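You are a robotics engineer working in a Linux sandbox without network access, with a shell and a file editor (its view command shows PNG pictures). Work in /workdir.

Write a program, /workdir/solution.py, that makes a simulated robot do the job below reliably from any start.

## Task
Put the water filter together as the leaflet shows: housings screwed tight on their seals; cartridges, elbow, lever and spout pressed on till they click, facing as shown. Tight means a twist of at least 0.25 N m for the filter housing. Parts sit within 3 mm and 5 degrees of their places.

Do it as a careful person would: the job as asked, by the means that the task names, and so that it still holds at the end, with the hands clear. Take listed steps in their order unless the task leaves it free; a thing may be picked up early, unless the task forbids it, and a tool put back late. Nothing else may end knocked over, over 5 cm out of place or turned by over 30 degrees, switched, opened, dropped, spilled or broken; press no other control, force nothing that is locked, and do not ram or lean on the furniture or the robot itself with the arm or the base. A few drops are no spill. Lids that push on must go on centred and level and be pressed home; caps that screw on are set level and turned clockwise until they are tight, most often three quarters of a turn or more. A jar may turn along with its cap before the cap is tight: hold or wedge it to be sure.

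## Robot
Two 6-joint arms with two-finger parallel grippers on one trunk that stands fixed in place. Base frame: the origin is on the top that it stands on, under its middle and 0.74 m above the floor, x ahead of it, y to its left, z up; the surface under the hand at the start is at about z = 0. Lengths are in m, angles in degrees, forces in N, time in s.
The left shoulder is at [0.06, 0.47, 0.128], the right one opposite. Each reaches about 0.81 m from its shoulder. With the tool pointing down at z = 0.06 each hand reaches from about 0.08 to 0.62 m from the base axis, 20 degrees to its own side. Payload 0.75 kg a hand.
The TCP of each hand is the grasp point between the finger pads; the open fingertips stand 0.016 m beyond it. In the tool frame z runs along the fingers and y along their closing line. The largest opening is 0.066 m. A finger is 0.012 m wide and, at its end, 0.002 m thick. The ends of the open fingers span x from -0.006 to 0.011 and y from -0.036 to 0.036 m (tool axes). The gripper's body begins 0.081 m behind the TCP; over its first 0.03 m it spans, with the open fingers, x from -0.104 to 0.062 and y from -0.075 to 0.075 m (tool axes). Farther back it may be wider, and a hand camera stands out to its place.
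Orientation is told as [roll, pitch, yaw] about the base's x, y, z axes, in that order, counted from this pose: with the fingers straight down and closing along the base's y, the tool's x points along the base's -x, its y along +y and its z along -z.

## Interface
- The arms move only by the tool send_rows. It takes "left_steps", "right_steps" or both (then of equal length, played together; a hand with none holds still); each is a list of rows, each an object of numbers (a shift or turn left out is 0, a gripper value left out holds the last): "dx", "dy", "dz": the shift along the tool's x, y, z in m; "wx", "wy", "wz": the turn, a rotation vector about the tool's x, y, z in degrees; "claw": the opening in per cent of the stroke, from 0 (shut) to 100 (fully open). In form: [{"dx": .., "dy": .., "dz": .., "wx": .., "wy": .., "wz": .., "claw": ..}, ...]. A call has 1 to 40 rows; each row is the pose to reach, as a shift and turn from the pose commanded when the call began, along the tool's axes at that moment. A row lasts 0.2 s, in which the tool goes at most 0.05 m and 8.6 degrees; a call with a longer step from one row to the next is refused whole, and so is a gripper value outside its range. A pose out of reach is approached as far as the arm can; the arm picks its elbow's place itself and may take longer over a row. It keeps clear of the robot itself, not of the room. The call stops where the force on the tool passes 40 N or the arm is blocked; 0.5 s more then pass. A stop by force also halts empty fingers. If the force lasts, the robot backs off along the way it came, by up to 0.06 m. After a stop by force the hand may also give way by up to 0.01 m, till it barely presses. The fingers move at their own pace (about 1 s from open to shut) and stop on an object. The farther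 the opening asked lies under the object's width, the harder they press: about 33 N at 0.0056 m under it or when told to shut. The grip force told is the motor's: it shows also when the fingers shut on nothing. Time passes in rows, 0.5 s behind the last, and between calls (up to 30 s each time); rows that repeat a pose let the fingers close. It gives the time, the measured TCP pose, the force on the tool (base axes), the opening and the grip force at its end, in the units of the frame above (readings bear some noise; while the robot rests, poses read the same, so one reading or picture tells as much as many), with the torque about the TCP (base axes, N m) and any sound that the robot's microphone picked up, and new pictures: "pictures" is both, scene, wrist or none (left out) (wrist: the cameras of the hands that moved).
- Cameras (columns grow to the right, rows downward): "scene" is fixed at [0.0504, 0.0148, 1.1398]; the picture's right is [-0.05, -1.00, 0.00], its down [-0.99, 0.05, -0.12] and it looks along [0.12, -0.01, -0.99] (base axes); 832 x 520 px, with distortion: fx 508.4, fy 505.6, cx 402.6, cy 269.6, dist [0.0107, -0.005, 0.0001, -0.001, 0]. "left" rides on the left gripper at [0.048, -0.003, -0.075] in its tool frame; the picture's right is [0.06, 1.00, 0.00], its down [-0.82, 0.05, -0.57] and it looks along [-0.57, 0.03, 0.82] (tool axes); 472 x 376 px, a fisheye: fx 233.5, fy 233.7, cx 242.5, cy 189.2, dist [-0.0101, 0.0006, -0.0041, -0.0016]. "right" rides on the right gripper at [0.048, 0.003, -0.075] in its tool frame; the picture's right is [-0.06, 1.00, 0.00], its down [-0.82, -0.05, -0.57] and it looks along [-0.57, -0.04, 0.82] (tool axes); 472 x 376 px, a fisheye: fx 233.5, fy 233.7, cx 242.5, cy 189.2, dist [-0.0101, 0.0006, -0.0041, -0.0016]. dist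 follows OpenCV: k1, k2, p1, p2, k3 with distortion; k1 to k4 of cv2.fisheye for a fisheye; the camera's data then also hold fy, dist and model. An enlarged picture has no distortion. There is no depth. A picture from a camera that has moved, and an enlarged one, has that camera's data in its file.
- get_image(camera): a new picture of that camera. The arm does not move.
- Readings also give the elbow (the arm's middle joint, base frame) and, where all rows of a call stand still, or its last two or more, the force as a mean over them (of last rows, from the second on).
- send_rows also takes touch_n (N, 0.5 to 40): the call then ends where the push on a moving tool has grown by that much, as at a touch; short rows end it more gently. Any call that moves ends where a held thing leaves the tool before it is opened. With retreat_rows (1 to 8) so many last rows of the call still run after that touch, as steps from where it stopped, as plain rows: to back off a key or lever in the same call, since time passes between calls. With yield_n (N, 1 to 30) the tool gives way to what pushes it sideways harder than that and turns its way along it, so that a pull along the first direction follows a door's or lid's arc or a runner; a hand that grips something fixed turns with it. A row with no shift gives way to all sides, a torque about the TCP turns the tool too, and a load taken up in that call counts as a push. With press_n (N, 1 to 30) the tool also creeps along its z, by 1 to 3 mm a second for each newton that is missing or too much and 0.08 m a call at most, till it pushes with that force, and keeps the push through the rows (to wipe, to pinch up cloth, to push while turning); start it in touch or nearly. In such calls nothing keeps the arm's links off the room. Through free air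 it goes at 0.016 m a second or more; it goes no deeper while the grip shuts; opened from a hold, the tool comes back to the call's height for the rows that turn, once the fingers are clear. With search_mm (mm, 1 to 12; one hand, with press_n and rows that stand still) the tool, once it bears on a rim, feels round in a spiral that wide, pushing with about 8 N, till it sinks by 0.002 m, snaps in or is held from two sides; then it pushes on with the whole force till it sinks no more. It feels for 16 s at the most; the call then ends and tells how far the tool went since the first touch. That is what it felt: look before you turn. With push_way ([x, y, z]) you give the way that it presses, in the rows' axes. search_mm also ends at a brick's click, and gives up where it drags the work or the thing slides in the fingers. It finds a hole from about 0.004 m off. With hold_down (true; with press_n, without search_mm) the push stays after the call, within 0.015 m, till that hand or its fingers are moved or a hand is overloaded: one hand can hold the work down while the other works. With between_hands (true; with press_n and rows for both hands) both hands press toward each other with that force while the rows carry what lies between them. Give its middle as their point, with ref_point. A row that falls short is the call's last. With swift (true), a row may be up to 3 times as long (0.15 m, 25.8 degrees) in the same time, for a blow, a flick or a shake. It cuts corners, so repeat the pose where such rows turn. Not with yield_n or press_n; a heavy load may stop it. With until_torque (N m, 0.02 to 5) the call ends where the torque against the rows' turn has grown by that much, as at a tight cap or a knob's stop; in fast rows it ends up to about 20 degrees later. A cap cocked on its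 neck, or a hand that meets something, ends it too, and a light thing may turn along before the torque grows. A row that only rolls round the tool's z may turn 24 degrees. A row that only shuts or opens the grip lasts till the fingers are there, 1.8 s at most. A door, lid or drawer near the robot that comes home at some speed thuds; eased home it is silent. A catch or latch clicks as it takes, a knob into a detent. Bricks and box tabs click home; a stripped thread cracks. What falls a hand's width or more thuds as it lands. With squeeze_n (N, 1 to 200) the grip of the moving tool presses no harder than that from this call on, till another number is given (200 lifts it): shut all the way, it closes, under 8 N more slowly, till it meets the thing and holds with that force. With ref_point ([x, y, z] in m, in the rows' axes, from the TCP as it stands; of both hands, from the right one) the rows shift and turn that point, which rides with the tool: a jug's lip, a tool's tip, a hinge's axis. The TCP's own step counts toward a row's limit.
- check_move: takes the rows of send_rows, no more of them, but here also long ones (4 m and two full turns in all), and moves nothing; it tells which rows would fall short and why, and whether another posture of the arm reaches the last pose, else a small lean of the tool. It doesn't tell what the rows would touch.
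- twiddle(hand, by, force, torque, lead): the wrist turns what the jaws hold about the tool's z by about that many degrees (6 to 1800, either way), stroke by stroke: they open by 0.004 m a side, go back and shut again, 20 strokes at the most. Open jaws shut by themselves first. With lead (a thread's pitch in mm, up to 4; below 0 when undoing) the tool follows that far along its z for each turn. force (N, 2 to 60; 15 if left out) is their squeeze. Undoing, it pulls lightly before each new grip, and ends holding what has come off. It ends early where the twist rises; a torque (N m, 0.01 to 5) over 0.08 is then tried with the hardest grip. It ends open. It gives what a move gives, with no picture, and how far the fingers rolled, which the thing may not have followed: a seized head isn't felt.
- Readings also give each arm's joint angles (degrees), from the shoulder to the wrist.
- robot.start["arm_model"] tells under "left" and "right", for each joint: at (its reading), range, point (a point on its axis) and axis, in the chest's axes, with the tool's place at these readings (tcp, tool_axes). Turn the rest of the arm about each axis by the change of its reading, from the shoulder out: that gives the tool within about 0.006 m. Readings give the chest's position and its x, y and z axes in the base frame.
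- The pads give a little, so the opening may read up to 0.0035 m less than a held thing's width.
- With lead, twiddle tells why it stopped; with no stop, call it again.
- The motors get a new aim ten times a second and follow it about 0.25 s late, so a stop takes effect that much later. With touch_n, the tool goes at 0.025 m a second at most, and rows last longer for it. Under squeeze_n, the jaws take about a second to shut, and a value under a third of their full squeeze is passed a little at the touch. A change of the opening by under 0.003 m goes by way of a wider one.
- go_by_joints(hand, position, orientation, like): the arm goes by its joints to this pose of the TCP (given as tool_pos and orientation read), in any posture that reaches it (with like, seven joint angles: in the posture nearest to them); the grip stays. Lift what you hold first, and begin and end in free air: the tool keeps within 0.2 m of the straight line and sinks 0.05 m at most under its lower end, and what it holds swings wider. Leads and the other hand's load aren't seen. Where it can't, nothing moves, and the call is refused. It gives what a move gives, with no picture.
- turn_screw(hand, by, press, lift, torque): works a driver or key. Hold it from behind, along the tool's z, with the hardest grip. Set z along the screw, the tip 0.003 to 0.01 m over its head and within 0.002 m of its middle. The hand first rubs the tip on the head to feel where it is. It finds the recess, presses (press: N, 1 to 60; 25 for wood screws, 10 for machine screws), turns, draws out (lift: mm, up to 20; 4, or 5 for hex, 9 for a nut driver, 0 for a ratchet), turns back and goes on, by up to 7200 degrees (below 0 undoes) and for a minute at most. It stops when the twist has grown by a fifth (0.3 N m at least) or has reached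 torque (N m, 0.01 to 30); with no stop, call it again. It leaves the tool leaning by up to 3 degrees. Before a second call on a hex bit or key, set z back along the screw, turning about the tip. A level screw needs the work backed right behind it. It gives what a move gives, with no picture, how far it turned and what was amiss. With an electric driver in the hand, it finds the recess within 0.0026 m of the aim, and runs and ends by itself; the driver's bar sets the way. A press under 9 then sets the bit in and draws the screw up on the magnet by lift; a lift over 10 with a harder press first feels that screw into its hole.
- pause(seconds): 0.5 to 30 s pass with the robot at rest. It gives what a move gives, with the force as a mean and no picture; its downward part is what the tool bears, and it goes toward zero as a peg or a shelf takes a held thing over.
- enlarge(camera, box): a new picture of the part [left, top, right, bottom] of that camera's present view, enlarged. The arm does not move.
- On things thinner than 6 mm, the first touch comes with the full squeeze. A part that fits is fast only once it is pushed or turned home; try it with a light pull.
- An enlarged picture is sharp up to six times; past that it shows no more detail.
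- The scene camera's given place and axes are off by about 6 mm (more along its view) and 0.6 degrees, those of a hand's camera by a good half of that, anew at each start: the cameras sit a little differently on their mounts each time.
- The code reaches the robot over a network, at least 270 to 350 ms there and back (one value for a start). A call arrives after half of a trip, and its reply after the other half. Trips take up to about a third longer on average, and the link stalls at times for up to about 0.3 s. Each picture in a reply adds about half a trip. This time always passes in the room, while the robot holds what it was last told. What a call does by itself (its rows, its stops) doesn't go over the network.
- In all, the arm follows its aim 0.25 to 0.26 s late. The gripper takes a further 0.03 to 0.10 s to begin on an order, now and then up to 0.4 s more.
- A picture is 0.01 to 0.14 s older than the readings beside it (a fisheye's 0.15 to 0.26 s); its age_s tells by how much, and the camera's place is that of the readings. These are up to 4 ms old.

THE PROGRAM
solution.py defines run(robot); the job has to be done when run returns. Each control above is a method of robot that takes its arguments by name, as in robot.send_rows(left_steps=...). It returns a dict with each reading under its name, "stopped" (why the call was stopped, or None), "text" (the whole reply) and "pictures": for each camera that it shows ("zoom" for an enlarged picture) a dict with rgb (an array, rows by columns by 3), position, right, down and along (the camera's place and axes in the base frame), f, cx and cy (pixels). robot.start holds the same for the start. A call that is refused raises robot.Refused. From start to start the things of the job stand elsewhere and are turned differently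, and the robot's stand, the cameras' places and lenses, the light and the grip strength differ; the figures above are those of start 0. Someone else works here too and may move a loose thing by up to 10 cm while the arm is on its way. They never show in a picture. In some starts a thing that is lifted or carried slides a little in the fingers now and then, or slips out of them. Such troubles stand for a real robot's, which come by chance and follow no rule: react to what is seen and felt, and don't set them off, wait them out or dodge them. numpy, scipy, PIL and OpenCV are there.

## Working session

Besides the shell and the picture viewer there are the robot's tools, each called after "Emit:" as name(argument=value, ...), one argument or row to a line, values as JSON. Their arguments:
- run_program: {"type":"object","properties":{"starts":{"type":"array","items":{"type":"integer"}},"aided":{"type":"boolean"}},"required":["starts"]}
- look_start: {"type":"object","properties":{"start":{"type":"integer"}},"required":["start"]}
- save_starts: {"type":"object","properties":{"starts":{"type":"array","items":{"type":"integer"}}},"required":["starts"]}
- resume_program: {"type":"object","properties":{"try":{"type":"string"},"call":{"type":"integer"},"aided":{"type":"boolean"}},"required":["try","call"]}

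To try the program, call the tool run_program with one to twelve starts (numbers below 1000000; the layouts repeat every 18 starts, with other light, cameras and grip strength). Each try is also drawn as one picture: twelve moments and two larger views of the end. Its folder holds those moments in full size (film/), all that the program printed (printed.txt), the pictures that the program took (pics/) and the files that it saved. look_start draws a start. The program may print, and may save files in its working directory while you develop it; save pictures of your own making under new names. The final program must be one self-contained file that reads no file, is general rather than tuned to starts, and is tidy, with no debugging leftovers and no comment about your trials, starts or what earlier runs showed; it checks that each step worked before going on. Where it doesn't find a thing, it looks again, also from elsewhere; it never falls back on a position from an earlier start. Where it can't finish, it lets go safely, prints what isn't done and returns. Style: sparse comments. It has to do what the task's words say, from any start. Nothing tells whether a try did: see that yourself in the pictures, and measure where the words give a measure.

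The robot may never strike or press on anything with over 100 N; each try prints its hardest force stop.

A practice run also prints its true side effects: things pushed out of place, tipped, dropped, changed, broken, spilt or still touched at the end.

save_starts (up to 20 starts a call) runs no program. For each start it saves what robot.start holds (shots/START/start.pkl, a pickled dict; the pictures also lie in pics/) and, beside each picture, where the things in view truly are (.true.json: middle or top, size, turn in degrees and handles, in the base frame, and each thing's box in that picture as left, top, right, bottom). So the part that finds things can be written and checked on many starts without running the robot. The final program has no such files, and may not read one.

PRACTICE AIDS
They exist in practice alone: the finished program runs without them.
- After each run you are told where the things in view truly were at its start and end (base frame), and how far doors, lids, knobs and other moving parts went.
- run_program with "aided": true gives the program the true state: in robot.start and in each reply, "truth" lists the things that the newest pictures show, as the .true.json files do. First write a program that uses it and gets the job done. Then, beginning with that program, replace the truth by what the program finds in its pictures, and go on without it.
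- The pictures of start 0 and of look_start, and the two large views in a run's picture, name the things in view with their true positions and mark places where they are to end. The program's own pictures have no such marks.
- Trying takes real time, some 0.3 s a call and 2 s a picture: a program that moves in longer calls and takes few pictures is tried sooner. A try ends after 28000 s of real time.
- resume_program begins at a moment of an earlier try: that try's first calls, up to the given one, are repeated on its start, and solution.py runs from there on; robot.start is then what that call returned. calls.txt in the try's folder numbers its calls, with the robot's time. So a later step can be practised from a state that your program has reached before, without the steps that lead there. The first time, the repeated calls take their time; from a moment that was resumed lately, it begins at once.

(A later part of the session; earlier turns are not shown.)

```bash
cd /workdir; cat src/arm.py src/devlib.py src/exp.py src/exp3.py; cat fv.py show.sh
```

```text
# ---- Moving an arm

class Trouble(Exception):
    """A step did not go as it should."""


def hand_balls(width):
    """Spheres (x, y, z, radius) that hold the gripper, in the tool's frame."""
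    balls = [(x, y, -97, 24) for x in (-11, 11) for y in (-63, -32, 0, 32, 63)] + [(54, 0, -82, 24)]
    balls += [(0, 0, z, 38) for z in (-130, -165, -200)] + [(x, 0, -134, 38) for x in (-50, -82)]
    for s in (-1, 1):
        balls += [(x, s * (500 * width + 16), z, 15) for x in (-11, 4, 20) for z in (-46, -66)]
        for z in (14.5, 11, 6, 0, -8, -18, -29):
            t = (16 - z) / 46
            r = max(1.5, 0.6 + 8.4 * t)
            balls += [(x, s * (500 * width + 0.7 + 10.5 * t), z, r)
                      for x in np.linspace(-2 - 13.7 * t + 0.7 * r, 8.4 + 9.8 * t - 0.7 * r, 3)]
    return np.array(balls) / 1000


def skin_balls(model, T):
    """Small spheres all over a model."""
    p = np.vstack([s.a + t * (s.b - s.a) for s in model.solids for t in np.linspace(0, 1, 12)])
    p = p[np.unique(np.floor(p / (0.25 * model.radius)), axis=0, return_index=True)[1]]
    return np.c_[apply(T, p), np.full(len(p), 0.002)]


ARM_BALLS = {1: np.array([(0.2 * z, 0, z, 0.05) for z in (0.18, 0.24, 0.3)]),
             2: np.array([(0, 0, z, 0.038) for z in np.arange(0.05, 0.27, 0.045)])}


def clearance(side, q, balls, scene, cap=0.03):
    """The least distance, up to cap, from the arm at each posture to the scene."""
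    frames, parts = chain(side, q.reshape(-1, 6)), {**ARM_BALLS, 5: balls}
    centres = np.concatenate([b[:, :3] @ np.swapaxes(frames[k][:, :3, :3], 1, 2) + frames[k][:, None, :3, 3]
                              for k, b in parts.items()], 1)
    radii = np.tile(np.concatenate([b[:, 3] for b in parts.values()]), len(centres))
    free = distances(centres.reshape(-1, 3), scene, radii + cap) - radii
    return free.reshape(centres.shape[:2]).min(1).reshape(q.shape[:-1])


def between(a, b):
    return np.linspace(a, b, int(np.abs((b - a) * [1, 1, 1, 0.4, 0.5, 0.3]).sum() / 0.035) + 2)


def route(side, start, goal, balls, scene):
    """Joint angles along a short way with room to spare, found on a lazily checked roadmap."""
    rng, ends = np.random.default_rng(0), tool_at(side, np.array([start, goal]))
    least = np.minimum(clearance(side, np.array([start, goal]), balls, scene) - 0.003, 0.006)
    for count in (30, 160):
        mixed = start + rng.uniform(0, 1, (count, 1)) * (goal - start)
        T = pose(p=rng.uniform([-0.15, -0.12, 0], [0.08, 0.12, 0.22], (count, 3))) @ tool_at(side, mixed)
        lifts = [posture_near(side, pose(p=h * (Z + inward * unit(SHOULDER[side] - E[:3, 3]))) @ E, q)
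                 for q, E in zip((start, goal), ends) for h in (0.04, 0.09, 0.16) for inward in (0, 0.7)]
        tucked = mixed[::3] * [1, 0, 0, 1, 1, 1] + rng.uniform([0, -0.7, 1, 0, 0, 0], [0, 0, 1.6, 0, 0, 0], mixed[::3].shape)
        nodes = np.vstack([lifts, posture_near(side, T, mixed), tucked])
        nodes = nodes[np.isfinite(strain(nodes))]
        nodes = np.vstack([start, goal, nodes[clearance(side, nodes, balls, scene) > 0.015]])
        cost = np.linalg.norm((nodes[:, None] - nodes) * [1, 1, 1, 0.5, 0.6, 0.4], axis=2) + 0.08
        checked = np.zeros(cost.shape, bool)
        for _ in range(4 * count):
            total, before = dijkstra(cost, indices=1, return_predecessors=True)
            if total[0] > 100:
                break
            order = [0]
            while order[-1] != 1:
                order.append(before[order[-1]])
            legs = list(zip(order, order[1:]))
            if all(checked[leg] for leg in legs):
                return np.vstack([between(nodes[i], nodes[j]) for i, j in legs])
            for i, j in legs:
                if not checked[i, j]:
                    way = between(nodes[i], nodes[j])
                    free = clearance(side, way, balls, scene)
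                    need = min(least[0] if 0 in (i, j) else 1, least[1] if 1 in (i, j) else 1, 0.006)
                    beyond = np.isinf(strain(way))
                    blocked = free.min() < need or beyond.any() and not beyond[[0, -1]].any()
                    cost[i, j] = cost[j, i] = cost[i, j] + 0.5 * np.sum(ramp(free, 0.03, 0) ** 2) + 1000 * blocked
                    checked[i, j] = checked[j, i] = True
    raise Trouble('the %s arm has no free way' % side)


STIFFNESS = np.array([165, 230, 300, 59, 130, 17])


class Arm:
    """Moves one arm in true coordinates, allowing for its joints' zeros, sag and friction."""

    def __init__(self, world, side):
        self.world, self.side = world, side
        self.held = self.grip = self.row = None
        self.aim, self.loaded = self.reading.q, False

    @property
    def reading(self):
        return self.world.readings[self.side]

    @property
    def q(self):
        return self.reading.q + self.world.calibration.zeros(self.side)

    @property
    def T(self):
        return tool_at(self.side, self.q)

    @property
    def rubbing(self):
        """Where each joint stands within its dead band, from -1 to 1."""
        sag, friction = self.sag_and_friction(self.q)
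        return np.clip((self.aim - self.reading.q - sag) / friction, -1, 1)

    @property
    def pinch(self):
        """The pinched point in the held part's frame."""
        return GRASPS[self.held.kind].point[self.row]

    def balls(self):
        hand = hand_balls(self.reading.width)
        return np.vstack([hand, skin_balls(self.held.model, self.grip)]) if self.held else hand

    def body(self):
        frames = chain(self.side, self.q)
        return [(hand_model(round(self.reading.width, 4)), frames[5]), (FOREARM, frames[2]), (UPPER_ARM, frames[1])]

    def sag_and_friction(self, q):
        reach = np.linalg.norm((chain(self.side, q)[4][..., :3, 3] - SHOULDER[self.side])[..., :2], axis=-1)[..., None]
        return (np.radians([0.02, 0.05, -0.3, 0, 0, 0] + reach * [0, -2.9, 0, 0, 0, 0]),
                np.radians([0.12, 0.52, 0.3, 0.06, 0.17, 0.2] + reach * [0, 1.1, 0, 0, 0, 0]))

    def send(self, rows, **options):
        reply = self.world.call('send_rows', **{self.side + '_steps': rows}, **options)
        if reply['stopped']:
            self.aim, self.loaded = self.reading.q, False
        for arm in self.world.arms.values():
            gone = arm is self and 'left the tool' in str(reply['stopped'])
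            if arm.held and (gone or arm.reading.width < GRASPS[arm.held.kind].width[arm.row] - 0.007):
                thing, arm.held = arm.held, None
                if thing.seat is None:
                    self.world.things.remove(thing)
                self.world.spot = arm.T[:3, 3]
                raise Trouble('the %s slipped out of the fingers' % thing.kind)
        if reply['stopped'] and not ('until_torque' in options and 'torque' in reply['stopped']):
            raise Trouble('the %s arm was %s' % (self.side, reply['stopped']))
        return reply

    def give(self, q, force):
        """How far the joints yield when the tool presses down with a force."""
        return -force * jacobian(self.side, q, tool_at(self.side, q)[:3, 3])[2] / STIFFNESS if force else np.zeros(6)

    def follow(self, path, speed=1.0, push=0.0, **options):
        """Moves through joint angles, pressing down with a force."""
        if np.isnan(path).any():
            raise Trouble('out of the %s arm\'s reach' % self.side)
        sag, friction = self.sag_and_friction(np.vstack([self.q, path]))
        if not self.loaded:
            slack = friction[0] + np.radians(0.3)
            self.aim = self.reading.q + np.clip(self.aim - self.reading.q, sag[0] - slack, sag[0] + slack)
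        rubbing, aims = self.rubbing, [self.aim]
        for q, step, droop, drag in zip(path, np.diff(np.vstack([self.q, path]), axis=0), sag[1:], friction[1:]):
            give = self.give(q, push)
            rubbing = np.where(np.abs(step) > 3e-4, np.sign(step), rubbing)
            rubbing = np.where((np.abs(give) > 0.05 * drag) & (np.abs(step) < 0.004), np.sign(give), rubbing)
            aims.append(q - self.world.calibration.zeros(self.side) + droop + drag * rubbing + give)
        self.loaded = push > 0
        return self.drive(np.vstack([between(a, b) for a, b in zip(aims, aims[1:])]), speed, **options)

    def drive(self, aims, speed, **options):
        T = tool_at(self.side, aims)
        D = inv(T[:-1]) @ T[1:]
        effort = np.max([np.linalg.norm(D[:, :3, 3], axis=1) / 0.035, np.linalg.norm(rotvec(D[:, :3, :3]), axis=1) / 0.125,
                         np.abs(np.diff(aims, axis=0)).max(1) / 0.16], 0) / speed
        done = np.r_[0, np.cumsum(effort + 1e-9)]
        parts = np.linspace(0, done[-1], int(done[-1] / 36) + 2)
        for begin, end in zip(parts, parts[1:]):
            count = int(end - begin + min(3, 2 + end - begin))
            pace = np.minimum(3, np.minimum(np.arange(count) + 1, count - np.arange(count)))
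            at = begin + (end - begin) * np.r_[0, np.cumsum(pace), pace.sum()] / pace.sum()
            q = np.stack([np.interp(at, done, joint) for joint in aims.T], 1)
            T, self.aim = tool_at(self.side, q), q[-1]
            rows = [dict(zip(('dx', 'dy', 'dz', 'wx', 'wy', 'wz'), np.r_[D[:3, 3], np.degrees(rotvec(D[:3, :3]))].tolist()))
                    for D in inv(T[0]) @ T[1:]]
            reply = self.send(rows, **options)
            if reply['stopped']:
                break
        return reply

    def slide(self, T, speed=0.5, push=0.0):
        self.follow(straight(self.side, self.q, T)[1:], speed, push)

    def swing(self, start, pivot, angles, sink=0.0, **options):
        """Turns a tool pose about an upright axis from one angle to another, going down by sink for each degree."""
        path = [self.q]
        for a in np.linspace(*angles, int(abs(angles[1] - angles[0]) / 4) + 2)[1:]:
            path.append(posture_near(self.side, nudged(start, np.r_[0, 0, a * sink, 0, 0, np.radians(a)], pivot), path[-1]))
        return self.follow(np.array(path[1:]), **options)

    def travel(self, q):
        self.follow(route(self.side, self.q, q, self.balls(), self.world.obstacles(self)), 0.7 if self.held else 1.0)

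    def trim(self, T, about=None, within=0.0009, tries=4):
        """Corrects the last millimetres with the joints that follow best; tells what is left."""
        about = T[:3, 3] if about is None else about
        weight = np.array([1, 1, 0.5, 0.04, 0.04, 0.04])
        for left in range(tries, -1, -1):
            miss = weight * gap(self.T, T, about)
            if np.linalg.norm(miss) < within or not left:
                return np.linalg.norm(miss)
            J = weight[:, None] * jacobian(self.side, self.q, about)
            step = -np.linalg.solve(J.T @ J + 1e-5 * np.eye(6), J.T @ miss)
            stiff = np.where(step * self.rubbing < 0, [0.02, 0.25, 0.06, 0.01, 0.015, 0.005], 0.005)
            step = -np.linalg.solve(J.T @ J + np.diag(stiff ** 2), J.T @ miss)
            sag, friction = self.sag_and_friction(self.q)
            step += friction * (np.sign(step) - self.rubbing) * ramp(np.abs(step), 0.2 * friction, 0.6 * friction)
            self.drive(np.array([self.aim, self.aim + 0.85 * step]), 0.5)

    def claw(self, width):
        self.send([{'claw': float(np.clip(100 * width / STROKE, 0, 100))}])
import pickle, time, os, sys
KIND = {'water filter foot': 'base', 'filter seal': 'seal', 'inlet elbow': 'elbow', 'flow lever': 'lever', 'sediment cartridge': 'sediment', 'carbon cartridge': 'carbon', 'filter housing': 'housing', 'filter spout': 'spout', 'grey cartridge tray': 'tray', 'grey housing tray': 'tray', 'filter leaflet': 'leaflet'}
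def overlay(view, items, scale=1, crop=None, col=(0, 255, 0), others=()):
    im = cv2.resize(view.rgb, None, fx=scale, fy=scale, interpolation=cv2.INTER_CUBIC)
    allp = [np.zeros((0, 2))]
    for k, (model, T) in enumerate(items):
        p, uv, n, a, b = contour(view, model, T, [it for j, it in enumerate(items) if j != k] + list(others))
        allp.append(uv)
        for u in uv:
            cv2.circle(im, tuple(np.round(((u + 0.5) * scale - 0.5) * 8).astype(int)), 5, col, -1, cv2.LINE_AA, 3)
    if crop is not None:
        uv = np.vstack(allp)
        if len(uv):
            lo = np.maximum(0, (uv.min(0) - crop) * scale).astype(int); hi = ((uv.max(0) + crop) * scale).astype(int)
            im = im[lo[1]:hi[1], lo[0]:hi[0]]
    return im
def true_pose(t, flip=0):
    kind = KIND[t['name']]; c = np.array(t['centre'])
    if kind in ('base', 'tray', 'leaflet'): return pose(rz(t['yaw'] + (0 if kind == 'base' else 0)), [c[0], c[1], 0])
    R = rz(t['yaw'])
    if t['tilt'] > 30: R = R @ rx(-t['tilt'] if flip else t['tilt'])
    return pose(R, c - R @ MODELS[kind].middle)
def mm(v): return np.round(np.asarray(v) * 1000, 1).tolist()
def dg(v): return np.round(np.degrees(v), 1).tolist()
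def pg(g): return '%s %s' % (mm(g[:3]), dg(g[3:]))
LIMIT = 3000
class Recorder:
    def __init__(self, robot):
        self.robot, self.start, self.Refused, self.n, self.truth = robot, robot.start, robot.Refused, 0, {}
        self.seen, self.known = [], {}; self.f = open('log.pkl', 'wb'); self.log = open('dev.txt', 'w'); self.keep('start', {}, robot.start)
    def say(self, *a):
        print('[%d %.0fs]' % (self.n - 1, self.t), *a, file=self.log, flush=True)
    def keep(self, name, args, r):
        d = {k: v for k, v in r.items() if k not in ('pictures', 'arm_model')}; d['pics'] = {}
        self.t = r.get('t', getattr(self, 't', 0))
        for c, p in (r.get('pictures') or {}).items():
            n = 'p%04d_%s.png' % (self.n, c); cv2.imwrite(n, p['rgb'][..., ::-1], [cv2.IMWRITE_PNG_COMPRESSION, 1])
            d['pics'][c] = dict({k: v for k, v in p.items() if k != 'rgb'}, file=n)
        if r.get('pictures') and r.get('truth'):
            self.seen = r['truth']
            for t in self.seen:
                same = [k for k, o in self.known.items() if k[0] == t['name'] and o not in self.seen]
                two = t['name'] in ('filter seal', 'filter housing'); same.sort(key=lambda k: np.linalg.norm(np.subtract(self.known[k]['centre'], t['centre'])))
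                have = sum(k[0] == t['name'] for k in self.known)
                if t in self.known.values(): continue
                self.known[same[0] if same and (have > two or np.linalg.norm(np.subtract(self.known[same[0]]['centre'], t['centre'])) < 0.02) else (t['name'], have)] = t
        d.update(call=name, args=args, cpu=time.process_time()); pickle.dump(d, self.f); self.f.flush(); self.n += 1; self.last = r
        if 'left_wrist_force' in r: self.forces = r
        if name in ('send_rows', 'twiddle', 'go_by_joints'):
            extra = [l for l in r['text'].split('\n') if not l.startswith(('t:', 'left_', 'right_', 'chest', 'left joints', 'right joints', 'truth', 'picture', 'head pan', 'stops so far')) and l.strip()]
            if extra: self.say(name, {k: v for k, v in args.items() if 'steps' not in k}, ' | '.join(extra)[:420])
    def __getattr__(self, name):
        def call(**args):
            if self.t > LIMIT: raise RuntimeError('dev time limit')
            r = getattr(self.robot, name)(**args); self.keep(name, args, r); return r
        return call


def nearest_truth(thing):
    ts = [t for t in REC.known.values() if KIND[t['name']] == thing.kind]
    return min(ts, key=lambda t: np.linalg.norm(thing.middle - t['centre'])) if ts else None
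def truth_of(thing):
    t = nearest_truth(thing)
    return 'not seen' if not t else 'est-true %s yaw %.1f/%.0f tilt %.1f/%d' % (mm(thing.middle - t['centre']), heading(thing.T[:, 0]), t['yaw'], angle_between(thing.T[:3, 2], Z), t['tilt'])
def true_seat(thing):
    t = nearest_truth(thing); b = [t for t in REC.seen if KIND[t['name']] == 'base']
    if not t or not b: return 'not seen'
    return 'TRUE mid %s yaw %.0f tilt %d' % (mm(apply(inv(true_pose(b[0])), t['centre'])), (t['yaw'] - b[0]['yaw'] + 180) % 360 - 180, t['tilt'])
def force_of(arm): return 'F %s T %s' % (np.round(REC.forces[arm.side + '_wrist_force']).astype(int).tolist(), REC.forces[arm.side + '_wrist_torque'])
def note(*a): REC.say(*a)
def snap(tag, view, world, *things):
    cv2.imwrite('o%04d_%s.jpg' % (REC.n, tag), overlay(view, [(t.model, t.T) for t in things], others=[(t.model, t.T) for t in world.things if t not in things])[..., ::-1])

def keep_views(world, views, tag='views', what=None, **more):
    extra = dict(more, walls=world.walls, spot=world.spot, index=world.things.index(getattr(what, 'held', what)) if what else None, grip=getattr(what, 'grip', None), row=getattr(what, 'row', None), tool=getattr(what, 'T', None), seen=REC.seen, x=world.calibration.x, P=world.calibration.P, readings={s: (r.q, r.width, r.T) for s, r in world.readings.items()}, held={s: a.held and (world.things.index(a.held), a.grip, a.row) for s, a in world.arms.items()}, unsure=[t.unsure for t in world.things])
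    pickle.dump(([(v.rgb, world.gains[v.side], v.side, v.T, v.f, v.fy, v.centre, v.fisheye, v.k, [T for m, T in v.blockers]) for v in views], [(t.kind, t.T, t.seat) for t in world.things], list(REC.known.values()), extra), open('%s%04d.pkl' % (tag, REC.n), 'wb'))
def dev_drop(arm, step): pass
def dev_steps(steps): return steps
main = run
def run(robot):
    global REC
    REC = R = Recorder(robot)
    try:
        main(R)
    except Exception:
        import traceback; R.say(traceback.format_exc()); print(traceback.format_exc()[-500:])
    R.say('END cpu', time.process_time())
DROP = {'pending': False, 'done': set(), 'rng': None}
def dev_drop(arm, step):
    if DROP['rng'] is None: DROP['rng'] = np.random.default_rng(int(abs(REC.start['left_tool_pos'][0]) * 1e4))
    if step.name not in DROP['done']:
        DROP['done'].add(step.name); DROP['pending'] = step.name not in ('second seal', 'second housing')
_send = Arm.send
def _s(self, rows, **options):
    if DROP['pending'] and self.held and len(rows) > 3:
        DROP['pending'] = False; k = int(DROP['rng'].uniform(0.15, 0.9) * len(rows))
        rows = [dict(r, claw=100.0) if i >= k else r for i, r in enumerate(rows[:k + 5])]
        note('DEVDROP', self.held.kind, k)
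        self.world.call('send_rows', **{self.side + '_steps': rows}); self.aim = self.reading.q
        return _send(self, [{'claw': 0.0}])
    return _send(self, rows, **options)
Arm.send = _s
_do = Job.do
def _d(self, step):
    try: _do(self, step)
    except Trouble as t: note('FAILED', step.name); self.clear()
Job.do = _d
Job.screw_on = lambda self, step, arm, goal: arm and (arm.slide(raised(goal, 0.006) @ inv(arm.grip), 0.12, 2), self.release(arm), self.check(step, arm))
ATTEMPTS, LIMIT = 3, 5000
# offline helpers for the survey views
from dev import *
def note(*a):
    if VERBOSE: print(*a)
VERBOSE = True; EXTRA = {}
def snap(*a): pass
def keep_views(*a): pass
def load_views(path):
    raw, things, truth, *more = pickle.load(open(path, 'rb')); EXTRA.clear(); EXTRA.update(*more)
    views = []
    for rgb, gain, side, T, f, fy, centre, fisheye, k, bl in raw:
        v = View.__new__(View)
        v.rgb, v.side, v.T, v.f, v.fy, v.centre, v.fisheye, v.k = rgb, side, T, f, fy, centre, fisheye, k
        g = gain if len(bl) == 6 and not any(r[7] for r in raw) else balance(rgb, gain) if fisheye else g
        v.image = rgb.astype(np.float32) * np.float32(g)
        ms = [hand_model(0.066)], [hand_model(0.066), FOREARM, UPPER_ARM]
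        ms = ms[1] * 2 if len(bl) == 6 else ms[0] + ms[1] if side == 'left' else ms[1] + ms[0]
        v.blockers = list(zip(ms, bl)); views.append(v)
    return views, things, truth
class FakeWorld:
    def __init__(s, things):
        s.things = []; s.refuted = []; s.walls = (0.56, 0.58); s.arms = {}
        for kind, T, seat in things:
            t = Thing(kind, T); t.seat = seat; s.things.append(t)
    def all(s, kind): return [t for t in s.things if t.kind == kind]
    def scenery(s, *without): return [(t.model, t.T) for t in s.things if t not in without]
def truth_of(thing):
    ts = [t for t in TRUTH if KIND[t['name']] == thing.kind]
    if not ts: return 'not seen'
    t = min(ts, key=lambda t: np.linalg.norm(thing.middle - t['centre']))
    return 'est-true %s yaw %.1f/%.0f tilt %.1f/%d' % (mm(thing.middle - t['centre']), heading(thing.T[:, 0]), t['yaw'], angle_between(thing.T[:3, 2], Z), t['tilt'])
class Stub:
    class Refused(Exception): pass
def log_views(run, upto=10**6):
    log = load_log(run); r = Stub(); r.start = log[0]; w = World(r); out = []; truth = {}
    for n, d in enumerate(log[:upto + 1]):
        for side in SHOULDER:
            if side + '_tool_pos' in d: w.readings[side] = Reading(side, d)
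        if n and d['pics']:
            (c, p), = d['pics'].items(); p = load_pic(run, p); side = d['args']['camera']
            if c != 'zoom': w.gains[side] = balance(p['rgb'], w.gains.get(side))
            out.append(w.view(p, side))
        if d['pics']:
            for t in d.get('truth') or []: truth[t['name'], tuple(t['centre'])] = t
    return w, out, list(truth.values())
class FakeReading:
    def __init__(s, side, q, width, T): s.side, s.q, s.width, s.T = side, q, width, T
_START = pickle.load(open('/workdir/shots/0/start.pkl', 'rb'))
def load_state(path):
    """A World (without robot), its views and the truth from a file of keep_views."""
    views, things, truth = load_views(path); e = dict(EXTRA)
    r = Stub(); r.start = _START; w = World(r)
    w.calibration.x, w.calibration.P, w.walls, w.spot = e['x'], e['P'], e['walls'], e['spot']
    for (kind, T, seat), u in zip(things, e['unsure']):
        t = Thing(kind, T); t.seat, t.unsure = seat, u; w.things.append(t)
    for side, v in e['readings'].items():
        w.readings[side] = FakeReading(side, *v)
        if e['held'][side]:
            a = w.arms[side]; i, a.grip, a.row = e['held'][side]; a.held = w.things[i]
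    for v in views:
        if len(v.blockers) == 6:
            for k, side in ((0, 'left'), (3, 'right')): v.blockers[k] = hand_model(round(w.readings[side].width, 4)), v.blockers[k][1]
    w.enclose(0); w.begun = True; TRUTH[:] = truth
    return w, views, e
TRUTH = []
import dev as _dev
_dev.note, _dev.snap, _dev.keep_views, _dev.truth_of = note, snap, keep_views, truth_of
#!/bin/bash
grep -v 'send_rows {} head pan, tilt: \[[-0-9., ]*\]$' /workdir/runs/$1/dev.txt | sed 's/head pan, tilt: \[[-0-9., ]*\] | //; s/head pan, tilt: \[[-0-9., ]*\]//; s/, '"'push_way'"': \[[^]]*\]//; s/np\.float64//g; s/np\.//g; s/, /,/g'
```

```bash
cd /workdir; cat t34.py t30.py; ls runs; for s in 76 78 80 82; do echo "== $s"; ./show.sh 024_start$s | grep -E 'PLAN|TROUBLE|DONE|inspect |DEVDROP|FAILED' | cut -c1-150 | head -60; done
```

```text
import fv, dev, sys
from fv import *
ims=[]
for f in sys.argv[1:]:
    w, views, e = load_state(f)
    if 'near' in f:
        thing = w.things.pop(e['index']); middle = thing.middle
        s = Survey(w, views, spread(0.002, 0.5), (middle[:2] - 0.03, middle[:2] + 0.03)); t0=time.process_time()
        found = s.rank(thing.kind, [(1, thing.T, middle + Z)], near=True) + s.rank(thing.kind, s.guesses(thing.kind, POSES[thing.kind], False), near=True)
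        best = max(found, key=lambda t: t.quality); print(f, round(best.quality,2), truth_of(best), best.T[2,:3].round(2), time.process_time()-t0)
        ims += [overlay(v, [(best.model, best.T)], 1, 40, others=w.scenery()) for v in views]
    else:
        s = Survey(w, views, spread(0.004, 0.7)); print(f)
        for kind in GRASPS: s.find(kind)
for k,i in enumerate(ims): cv2.imwrite('tmp/s%d.png'%k,i[...,::-1])
# planning coverage: parts in all poses at random places
import fv, dev, sys
from fv import *
from multiprocessing import Pool
fv.VERBOSE = False
FS = [sorted(glob.glob(f'runs/022_start{r}/hand*'))[0] for r in (38, 40, 41, 42, 43, 44, 45, 46, 47, 48, 53)]
def setup(k, seed):
    rng = np.random.default_rng(seed)
    w, _, e = load_state(FS[seed % len(FS)])
    for a in w.arms.values(): a.held = None
    steps = [Step(*s) for s in STEPS]
    for s in steps[:k]:
        t = [t for t in w.all(s.kind) if t.seat is None][0]; t.seat = s.seat
    step = steps[k]; th = [t for t in w.all(step.kind) if t.seat is None][0]
    if k == 0 or k == 1: pass
    return w, step, th, rng
def one(job):
    k, pi, seed, region = job
    w, step, th, rng = setup(k, seed)
    base = w.calibration.base()
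    scene = [(ROBOT_STAND, pose()), *w.scenery(th)]
    while True:
        T = pose(rz(rng.uniform(0, 360)), rng.uniform([0.1, -0.4, 0], [0.55, 0.45, 0])) @ POSES[step.kind][pi]
        b = skin_balls(th.model, T)[:, :3]
        if distances(b, scene, np.full(len(b), 0.03)).min() > 0.003: break
    th.T = T; t0 = time.process_time()
    seat = raised(base @ step.seat, 0.005 * (step.kind == 'seal')); yaws = (0,) if step.kind in ROUND else range(-180, 180, 30)
    st = Stop(w, th, T); can = any(np.isfinite(st.cost[s]).any() for s in SHOULDER)
    goals = [Stop(w, th, seat @ pose(rz(a)), step.entry + 0.02, (1.5 + abs(a) / 180) * (a != 0)) for a in yaws]
    m = first_move(w, th, goals) if can else None
    return k, pi, can, m is not None, m and m.end in goals, m and m.cost, time.process_time() - t0, seed
if __name__ == '__main__':
    ks = [int(a) for a in sys.argv[1].split(',')]
    jobs = [(k, pi, seed, 0) for k in ks for pi in range(len(POSES[STEPS[k][1]])) for seed in range(int(sys.argv[2]))]
    rs = Pool(2).map(one, jobs, 1)
    for key in sorted({r[:2] for r in rs}):
        q = [r for r in rs if r[:2] == key]
        print(STEPS[key[0]][0], key[1], 'n', len(q), 'graspable', sum(r[2] for r in q), 'plan', sum(r[3] for r in q), 'direct', sum(bool(r[4]) for r in q), 'cost', np.round(np.percentile([r[5] for r in q if r[3]] or [0], [50, 90]), 1), 'cpu %.1f' % np.mean([r[6] for r in q]), 'no plan', [r[7] for r in q if r[2] and not r[3]])
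022_start37
022_start38
022_start40
022_start41
022_start42
022_start43
022_start44
022_start45
022_start46
022_start47
022_start48
022_start53
023_start17
023_start54
023_start55
023_start57
023_start63
023_start65
023_start67
023_start68
023_start69
023_start70
023_start71
023_start9
024_start72
024_start74
024_start76
024_start78
024_start80
024_start82
== 76
[60 171s]   inspect spout True est-true [2.6,-7.2,-1.5] yaw -93.6/-93 tilt 2.0/2
[70 202s]   inspect elbow True est-true [9.2,-8.7,1.3] yaw -176.6/-176 tilt 96.5/97
[71 210s] PLAN first seal left True 0.35 row 2 lean 1 0 yaw 0
[82 229s] DEVDROP seal 6
[84 234s] TROUBLE the seal slipped out of the fingers
[89 245s]   inspect base (True_,(0.94),207,'[0.1,0.8,0.0] [0.1,0.0,0.0]')
[187 463s] PLAN first seal left True 0.81 row 1 lean 19 20 yaw 0
[224 521s] DONE first seal
[224 521s] TROUBLE no seal can be brought to its place
[229 540s]   inspect base (True_,(0.97),241,'[-0.5,0.8,-0.0] [0.0,0.1,-0.1]')
[245 573s]   inspect seal True est-true [7.9,-7.2,-0.0] yaw 1.5/89 tilt 17.8/18
[246 579s] PLAN second seal right True 2.75 row 7 lean 30 12 yaw 0
[287 641s] DONE second seal
[287 641s] PLAN elbow left True 3.13 row 35 lean 37 60 yaw 60
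[303 672s] DEVDROP elbow 19
[305 680s] TROUBLE the elbow slipped out of the fingers
[310 689s]   inspect base (True_,(0.96),215,'[-0.1,-0.5,0.0] [-0.0,0.0,0.1]')
[331 737s]   inspect elbow True est-true [9.3,-8.2,-2.8] yaw -84.9/-84 tilt 89.3/90
[332 744s] PLAN elbow left False 4.75 row 68 lean 3 0 yaw 166
[363 804s]   inspect elbow True est-true [7.0,-8.3,0.1] yaw 75.6/76 tilt 90.3/90
[363 804s] PLAN elbow left True 3.51 row 34 lean 30 60 yaw -90
[416 903s] DONE elbow
[416 903s] PLAN lever right True 0.81 row 25 lean 13 15 yaw 0
[430 929s] DEVDROP lever 20
[432 938s] TROUBLE the lever slipped out of the fingers
[438 950s]   inspect base (True_,(0.96),207,'[-0.9,0.6,-0.1] [0.0,0.0,0.0]')
[469 1016s]   inspect lever True est-true [4.5,-5.6,-1.0] yaw 165.1/174 tilt 91.4/90
[470 1024s] TROUBLE no lever can be brought to its place
[474 1037s]   inspect base (True_,(0.95),226,'[0.3,0.4,-0.1] [0.1,0.0,0.0]')
[485 1057s] TROUBLE no lever can be brought to its place
[485 1057s] FAILED lever
[486 1066s] DONE lever
[486 1066s] PLAN sediment cartridge left True 0.33 row 5 lean 18 15 yaw -0
[498 1087s] DEVDROP sediment 10
[500 1093s] TROUBLE the sediment slipped out of the fingers
[505 1102s]   inspect base (True_,(0.95),205,'[-0.4,-0.3,-0.1] [-0.0,0.0,-0.0]')
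[526 1147s]   inspect sediment True est-true [9.6,-10.1,1.8] yaw 138.9/-41 tilt 89.6/90
[527 1154s] PLAN sediment cartridge left True 2.0 row 10 lean 42 48 yaw 0
[572 1228s] DONE sediment cartridge
[572 1228s] PLAN carbon cartridge right True 0.05 row 6 lean 1 0 yaw 0
[586 1257s] DEVDROP carbon 6
[588 1262s] TROUBLE the carbon slipped out of the fingers
[594 1274s]   inspect base (True_,(0.93),184,'[-0.6,0.9,0.1] [0.0,-0.0,-0.0]')
[614 1316s]   inspect carbon True est-true [5.3,-4.5,0.1] yaw -86.0/95 tilt 90.0/90
[615 1324s] PLAN carbon cartridge right True 11.73 row 1 lean 21 75 yaw -0
[662 1414s] DONE carbon cartridge
[662 1414s] PLAN first housing right True 0.36 row 14 lean 30 30 yaw 0
[682 1459s] DEVDROP housing 14
[684 1466s] TROUBLE the housing slipped out of the fingers
[689 1478s]   inspect base (True_,(0.93),158,'[-0.4,-0.5,-0.4] [-0.0,0.0,-0.1]')
[720 1541s]   inspect housing False est-true [5.3,7.3,-24.3] yaw 121.8/-101 tilt 78.7/57
[748 1604s]   inspect spout True est-true [0.6,-6.2,-1.5] yaw -94.1/-93 tilt 1.8/2
[787 1700s]   inspect housing False est-true [6.6,8.1,-35.1] yaw 118.0/-101 tilt 91.2/57
[817 1765s] PLAN first housing right True 0.64 row 18 lean 24 24 yaw 0
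[873 1855s] DONE first housing
[873 1855s] TROUBLE no housing can be brought to its place
[878 1870s]   inspect base (True_,(0.93),168,'[-1.0,-1.0,-0.5] [0.1,0.0,-0.1]')
[979 2116s] TROUBLE no housing can be brought to its place
[982 2120s]   inspect base (True_,(0.97),166,'[0.1,0.1,-0.1] [0.1,0.0,-0.0]')
[1002 2163s]   inspect spout True est-true [1.5,-6.3,-0.9] yaw -94.1/-93 tilt 2.3/2
== 78
[64 178s]   inspect carbon True est-true [-6.6,2.8,-0.4] yaw -6.5/99 tilt 0.5/0
[74 214s]   inspect spout True est-true [-9.2,4.5,-1.4] yaw -91.6/-92 tilt 2.2/2
[84 246s]   inspect elbow True est-true [-11.6,3.7,0.2] yaw -154.8/-155 tilt 90.1/90
[85 255s] PLAN first seal left True 0.85 row 1 lean 20 20 yaw 0
[97 277s] DEVDROP seal 15
[99 284s] TROUBLE the seal slipped out of the fingers
[105 298s]   inspect base (True_,(0.89),215,'[0.0,-0.2,-0.2] [0.0,-0.1,-0.0]')
[182 462s]   inspect sediment False est-true [-14.1,5.5,0.4] yaw 1.0/-67 tilt 6.7/0
[191 486s]   inspect sediment True est-true [-10.6,3.0,-0.3] yaw -0.5/-67 tilt 0.1/0
[219 549s] PLAN first seal left True 1.43 row 0 lean 32 32 yaw 0
[290 665s] DONE first seal
[290 665s] TROUBLE no seal can be brought to its place
[296 682s]   inspect base (True_,(0.93),222,'[0.5,-0.3,-0.1] [0.1,-0.1,-0.1]')
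[317 728s]   inspect seal True est-true [-10.7,4.6,0.6] yaw -1.2/66 tilt 0.3/0
[318 736s] PLAN second seal left False 4.38 row 6 lean 0 0 yaw 84
[335 774s] PLAN second seal right True 1.19 row 6 lean 0 0 yaw 0
[346 794s] TROUBLE the seal is not where it was
[350 804s]   inspect base (True_,(0.96),235,'[-0.1,-0.3,0.2] [-0.0,-0.0,0.1]')
[370 841s]   inspect seal True est-true [-10.8,4.6,-0.5] yaw -1.1/30 tilt 0.7/0
[371 848s] PLAN second seal right True 8.16 row 7 lean 12 12 yaw 0
[389 890s] TROUBLE the seal slipped out of the fingers
[389 890s] FAILED second seal
[392 899s] DONE second seal
[392 899s] PLAN elbow left True 3.07 row 33 lean 38 52 yaw 60
[402 917s] DEVDROP elbow 19
[404 925s] TROUBLE the elbow slipped out of the fingers
[410 935s]   inspect base (True_,(0.85),212,'[0.3,0.4,-0.0] [0.1,-0.0,0.0]')
[431 983s]   inspect elbow True est-true [-10.4,4.0,0.7] yaw 131.5/131 tilt 90.1/90
[519 1176s] PLAN elbow left True 2.99 row 31 lean 45 45 yaw 60
[574 1274s] DONE elbow
[574 1274s] PLAN lever right True 0.09 row 30 lean 2 0 yaw 0
[587 1300s] DEVDROP lever 8
[589 1306s] TROUBLE the lever slipped out of the fingers
[595 1317s]   inspect base (True_,(0.94),169,'[0.2,0.2,0.2] [0.1,-0.0,0.2]')
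[615 1357s]   inspect lever True est-true [-9.2,5.6,-2.4] yaw -124.0/-124 tilt 0.6/0
[708 1551s]   inspect spout True est-true [-9.0,5.2,-1.4] yaw -91.7/-92 tilt 2.2/2
[709 1561s] PLAN lever right True 5.35 row 14 lean 30 30 yaw -60
[768 1663s] DONE lever
[768 1663s] PLAN sediment cartridge right True 0.31 row 4 lean 30 30 yaw 0
[784 1689s] DEVDROP sediment 10
[786 1695s] TROUBLE the sediment slipped out of the fingers
[792 1706s]   inspect base (True_,(0.9),185,'[-0.7,-0.6,-0.0] [0.0,-0.0,-0.1]')
[813 1751s]   inspect sediment False est-true [-11.8,2.0,0.1] yaw -4.0/-71 tilt 4.4/0
[822 1771s]   inspect sediment False est-true [72.0,-51.4,25.6] yaw 1.8/-71 tilt 14.5/0
[831 1793s]   inspect sediment True est-true [264.4,28.6,-31.6] yaw 179.8/-71 tilt 90.1/0
[869 1880s]   inspect spout True est-true [-9.3,5.0,-1.4] yaw -91.9/-92 tilt 2.6/2
[927 2022s] TROUBLE no sediment can be brought to its place
[931 2048s]   inspect base (True_,(0.95),195,'[-0.6,-0.1,-0.0] [0.1,-0.0,0.0]')
[1031 2286s] TROUBLE no sediment can be brought to its place
[1031 2286s] FAILED sediment cartridge
[1032 2307s] DONE sediment cartridge
[1032 2307s] PLAN carbon cartridge right True 0.16 row 5 lean 15 15 yaw -0
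[1049 2335s] DEVDROP carbon 4
[1051 2340s] TROUBLE the carbon slipped out of the fingers
[1056 2349s]   inspect base (True_,(0.95),171,'[-0.1,-0.2,0.0] [0.1,-0.1,-0.0]')
[1076 2388s]   inspect carbon True est-true [-12.1,4.8,-2.4] yaw -58.3/123 tilt 89.7/90
[1163 2578s] TROUBLE no carbon can be brought to its place
[1167 2602s]   inspect base (True_,(0.95),186,'[-0.6,-0.2,0.4] [0.1,-0.0,0.1]')
[1266 2822s] TROUBLE no carbon can be brought to its place
[1266 2822s] FAILED carbon cartridge
== 80
[72 203s]   inspect lever True est-true [-6.6,2.0,-1.8] yaw -96.2/-96 tilt 0.4/0
[81 226s]   inspect spout True est-true [-7.5,3.0,0.3] yaw -82.8/-83 tilt 1.6/2
[91 257s]   inspect elbow True est-true [-9.2,1.7,-1.0] yaw 166.6/167 tilt 90.2/90
[92 264s] PLAN first seal left True 0.24 row 2 lean 1 0 yaw -0
[102 280s] DEVDROP seal 11
[104 286s] TROUBLE the seal slipped out of the fingers
[110 299s]   inspect base (True_,(0.86),203,'[0.1,0.4,-0.2] [0.1,0.1,-0.1]')
[158 396s]   inspect seal False est-true [-11.3,3.9,7.9] yaw 0.9/61 tilt 6.5/52
[223 542s]   inspect seal False est-true [-4.1,-9.8,-24.7] yaw 17.6/61 tilt 3.9/52
[224 552s] PLAN first seal left True 1.03 row 3 lean 12 12 yaw 0
[264 612s] DONE first seal
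[264 612s] TROUBLE no seal can be brought to its place
[269 628s]   inspect base (True_,(0.89),235,'[0.1,0.4,-0.1] [-0.0,0.2,0.0]')
[289 663s]   inspect seal False est-true [-9.0,4.6,7.1] yaw -12.7/64 tilt 5.3/51
[298 682s]   inspect seal True est-true [-9.4,2.8,1.5] yaw -3.4/64 tilt 50.4/51
[299 691s] PLAN second seal left True 1.62 row 1 lean 33 20 yaw 0
[315 715s] TROUBLE the left arm was stopped in row 3 (left hand): the force on the tool passed its limit at 46 N (the readings are from after the stop
[320 726s]   inspect base (True_,(0.92),233,'[-0.2,0.1,0.2] [-0.1,0.1,0.0]')
[331 746s] PLAN second seal left True 1.95 row 0 lean 19 32 yaw -0
[367 800s] DONE second seal
[367 800s] PLAN elbow left True 2.91 row 35 lean 30 60 yaw 0
[381 829s] DEVDROP elbow 17
[383 837s] TROUBLE the elbow slipped out of the fingers
[388 846s]   inspect base (True_,(0.93),222,'[-0.5,-0.1,0.1] [-0.1,0.1,-0.1]')
[408 890s]   inspect elbow True est-true [-9.5,1.0,-1.7] yaw -71.9/-72 tilt 90.2/90
[409 897s] TROUBLE no elbow can be brought to its place
[413 908s]   inspect base (True_,(0.94),232,'[0.2,-0.2,0.4] [-0.1,0.0,0.1]')
[424 927s] TROUBLE no elbow can be brought to its place
[424 927s] FAILED elbow
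[425 937s] DONE elbow
[425 937s] PLAN lever right True 1.88 row 60 lean 36 36 yaw -0
[442 963s] DEVDROP lever 18
[444 972s] TROUBLE the lever slipped out of the fingers
[449 981s]   inspect base (True_,(0.95),230,'[-0.7,-0.1,-0.5] [-0.1,0.0,-0.0]')
[470 1023s]   inspect lever True est-true [-7.7,3.6,-1.5] yaw -20.0/-20 tilt 7.2/7
[471 1031s] PLAN lever left True 0.66 row 59 lean 31 24 yaw 0
[513 1093s] DONE lever
[513 1093s] PLAN sediment cartridge left True 0.12 row 6 lean 1 0 yaw 0
[529 1123s] DEVDROP sediment 10
[531 1129s] TROUBLE the sediment slipped out of the fingers
[537 1140s]   inspect base (True_,(0.94),202,'[-0.2,1.0,0.2] [-0.0,0.1,0.0]')
[557 1180s]   inspect sediment True est-true [-8.7,4.2,-2.8] yaw 78.8/-101 tilt 90.2/90
[558 1188s] TROUBLE no sediment can be brought to its place
[563 1218s]   inspect base (True_,(0.97),201,'[-0.4,-0.3,-0.1] [-0.1,0.0,0.1]')
[574 1240s] TROUBLE no sediment can be brought to its place
[574 1240s] FAILED sediment cartridge
[575 1263s] DONE sediment cartridge
[575 1263s] PLAN carbon cartridge left True 0.07 row 6 lean 2 0 yaw -0
[589 1286s] DEVDROP carbon 2
[591 1290s] TROUBLE the carbon slipped out of the fingers
[596 1300s]   inspect base (True_,(0.96),197,'[0.1,-0.3,-0.1] [-0.1,0.0,0.0]')
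[616 1338s]   inspect carbon True est-true [-10.3,2.5,-1.4] yaw -0.8/-106 tilt 0.1/0
[617 1346s] PLAN carbon cartridge left True 0.13 row 5 lean 15 15 yaw 0
[656 1402s] DONE carbon cartridge
[656 1402s] PLAN first housing right True 0.53 row 14 lean 29 30 yaw 0
[671 1437s] DEVDROP housing 12
[673 1443s] TROUBLE the housing slipped out of the fingers
[679 1454s]   inspect base (True_,(0.96),191,'[0.2,0.7,-0.1] [-0.1,0.0,0.1]')
[698 1490s]   inspect housing True est-true [-9.7,3.7,1.5] yaw 116.5/-64 tilt 91.0/90
[699 1498s] PLAN first housing right True 0.73 row 13 lean 46 45 yaw -0
== 82
[68 190s]   inspect spout True est-true [-1.2,4.3,-0.5] yaw -84.7/-85 tilt 2.1/2
[78 220s]   inspect elbow True est-true [-3.6,3.4,-0.3] yaw 23.0/23 tilt 90.4/90
[79 228s] PLAN first seal left True 0.22 row 2 lean 1 0 yaw -0
[91 247s] DEVDROP seal 7
[93 252s] TROUBLE the seal slipped out of the fingers
[99 264s]   inspect base (True_,(0.93),188,'[-1.2,0.2,-0.7] [-0.0,0.1,-0.2]')
[119 299s]   inspect seal True est-true [-2.3,3.2,0.3] yaw 6.3/85 tilt 14.4/15
[120 309s] PLAN first seal left True 0.58 row 3 lean 3 12 yaw 0
[153 355s] DONE first seal
[153 355s] PLAN second seal left True 0.78 row 1 lean 19 20 yaw -0
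[189 415s] DONE second seal
[189 415s] PLAN elbow left False 2.33 row 2 lean 15 15 yaw -107
[200 440s] DEVDROP elbow 5
[202 445s] TROUBLE the elbow slipped out of the fingers
[207 455s]   inspect base (True_,(0.95),237,'[-0.7,-0.2,-0.1] [-0.1,0.0,-0.2]')
[227 494s]   inspect elbow True est-true [-3.3,3.8,-0.5] yaw 114.8/114 tilt 89.8/90
[228 504s] PLAN elbow left False 5.62 row 80 lean 19 20 yaw -55
[259 569s]   inspect elbow True est-true [-2.5,2.0,-0.1] yaw -48.4/-48 tilt 90.0/90
[259 569s] PLAN elbow left True 1.37 row 33 lean 38 52 yaw 0
[309 651s] DONE elbow
[309 651s] PLAN lever left True 0.22 row 21 lean 14 15 yaw -0
[321 677s] DEVDROP lever 13
[323 684s] TROUBLE the lever slipped out of the fingers
[329 696s]   inspect base (True_,(0.93),201,'[0.2,0.2,-0.1] [-0.0,-0.0,-0.1]')
[426 926s] TROUBLE no lever can be brought to its place
[430 931s]   inspect base (True_,(0.92),220,'[0.1,0.5,-0.0] [-0.1,-0.0,-0.1]')
[534 1189s] TROUBLE no lever can be brought to its place
[534 1189s] FAILED lever
[535 1191s] DONE lever
[535 1191s] PLAN sediment cartridge left True 0.1 row 6 lean 1 0 yaw 0
[545 1207s] DEVDROP sediment 17
[547 1214s] TROUBLE the sediment slipped out of the fingers
[552 1224s]   inspect base (True_,(0.88),181,'[-0.5,0.1,-0.2] [-0.1,0.0,-0.1]')
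[572 1266s]   inspect sediment True est-true [-2.7,3.7,-0.3] yaw -155.9/-173 tilt 96.8/97
[610 1358s]   inspect lever False est-true [-2.3,-274.9,-26.2] yaw -168.3/-59 tilt 1.8/15
[647 1447s]   inspect lever False est-true [88.8,-283.0,-23.2] yaw 125.8/-59 tilt 155.7/15
[677 1535s] PLAN sediment cartridge left True 1.22 row 1 lean 22 75 yaw -0
[719 1607s] DONE sediment cartridge
[719 1607s] PLAN carbon cartridge left True 0.14 row 6 lean 1 0 yaw -0
[732 1636s] DEVDROP carbon 17
[734 1643s] TROUBLE the carbon slipped out of the fingers
[739 1653s]   inspect base (True_,(0.82),174,'[0.6,0.8,0.1] [-0.1,-0.0,0.1]')
[759 1694s]   inspect carbon True est-true [-3.8,3.1,-1.5] yaw 19.4/28 tilt 65.1/65
[842 1898s] PLAN carbon cartridge left True 1.07 row 19 lean 13 60 yaw 0
[884 1966s] DONE carbon cartridge
[884 1966s] PLAN first housing left True 0.36 row 14 lean 30 30 yaw -0
[900 1999s] DEVDROP housing 3
[902 2004s] TROUBLE the housing slipped out of the fingers
[907 2016s]   inspect base (True_,(0.92),168,'[-0.3,0.6,0.1] [-0.1,-0.0,-0.0]')
[926 2051s]   inspect housing True est-true [0.6,3.9,-0.5] yaw -4.1/-171 tilt 84.4/84
[946 2101s]   inspect spout True est-true [0.0,4.8,-0.6] yaw -85.2/-85 tilt 2.5/2
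[974 2166s]   inspect lever False est-true [-52.6,-225.6,-27.3] yaw 89.2/-59 tilt 99.7/15
[983 2189s]   inspect lever False est-true [-52.6,-225.6,-27.3] yaw 89.2/-59 tilt 99.7/15
[1042 2334s] PLAN first housing right True 1.13 row 12 lean 60 60 yaw -0
[1088 2403s] DONE first housing
[1088 2403s] PLAN second housing right True 1.64 row 11 lean 10 75 yaw 0
[1139 2487s] DONE second housing
[1139 2487s] PLAN spout right True 0.96 row 78 lean 38 36 yaw 0
[1152 2515s] DEVDROP spout 19
[1154 2522s] TROUBLE the spout slipped out of the fingers
```

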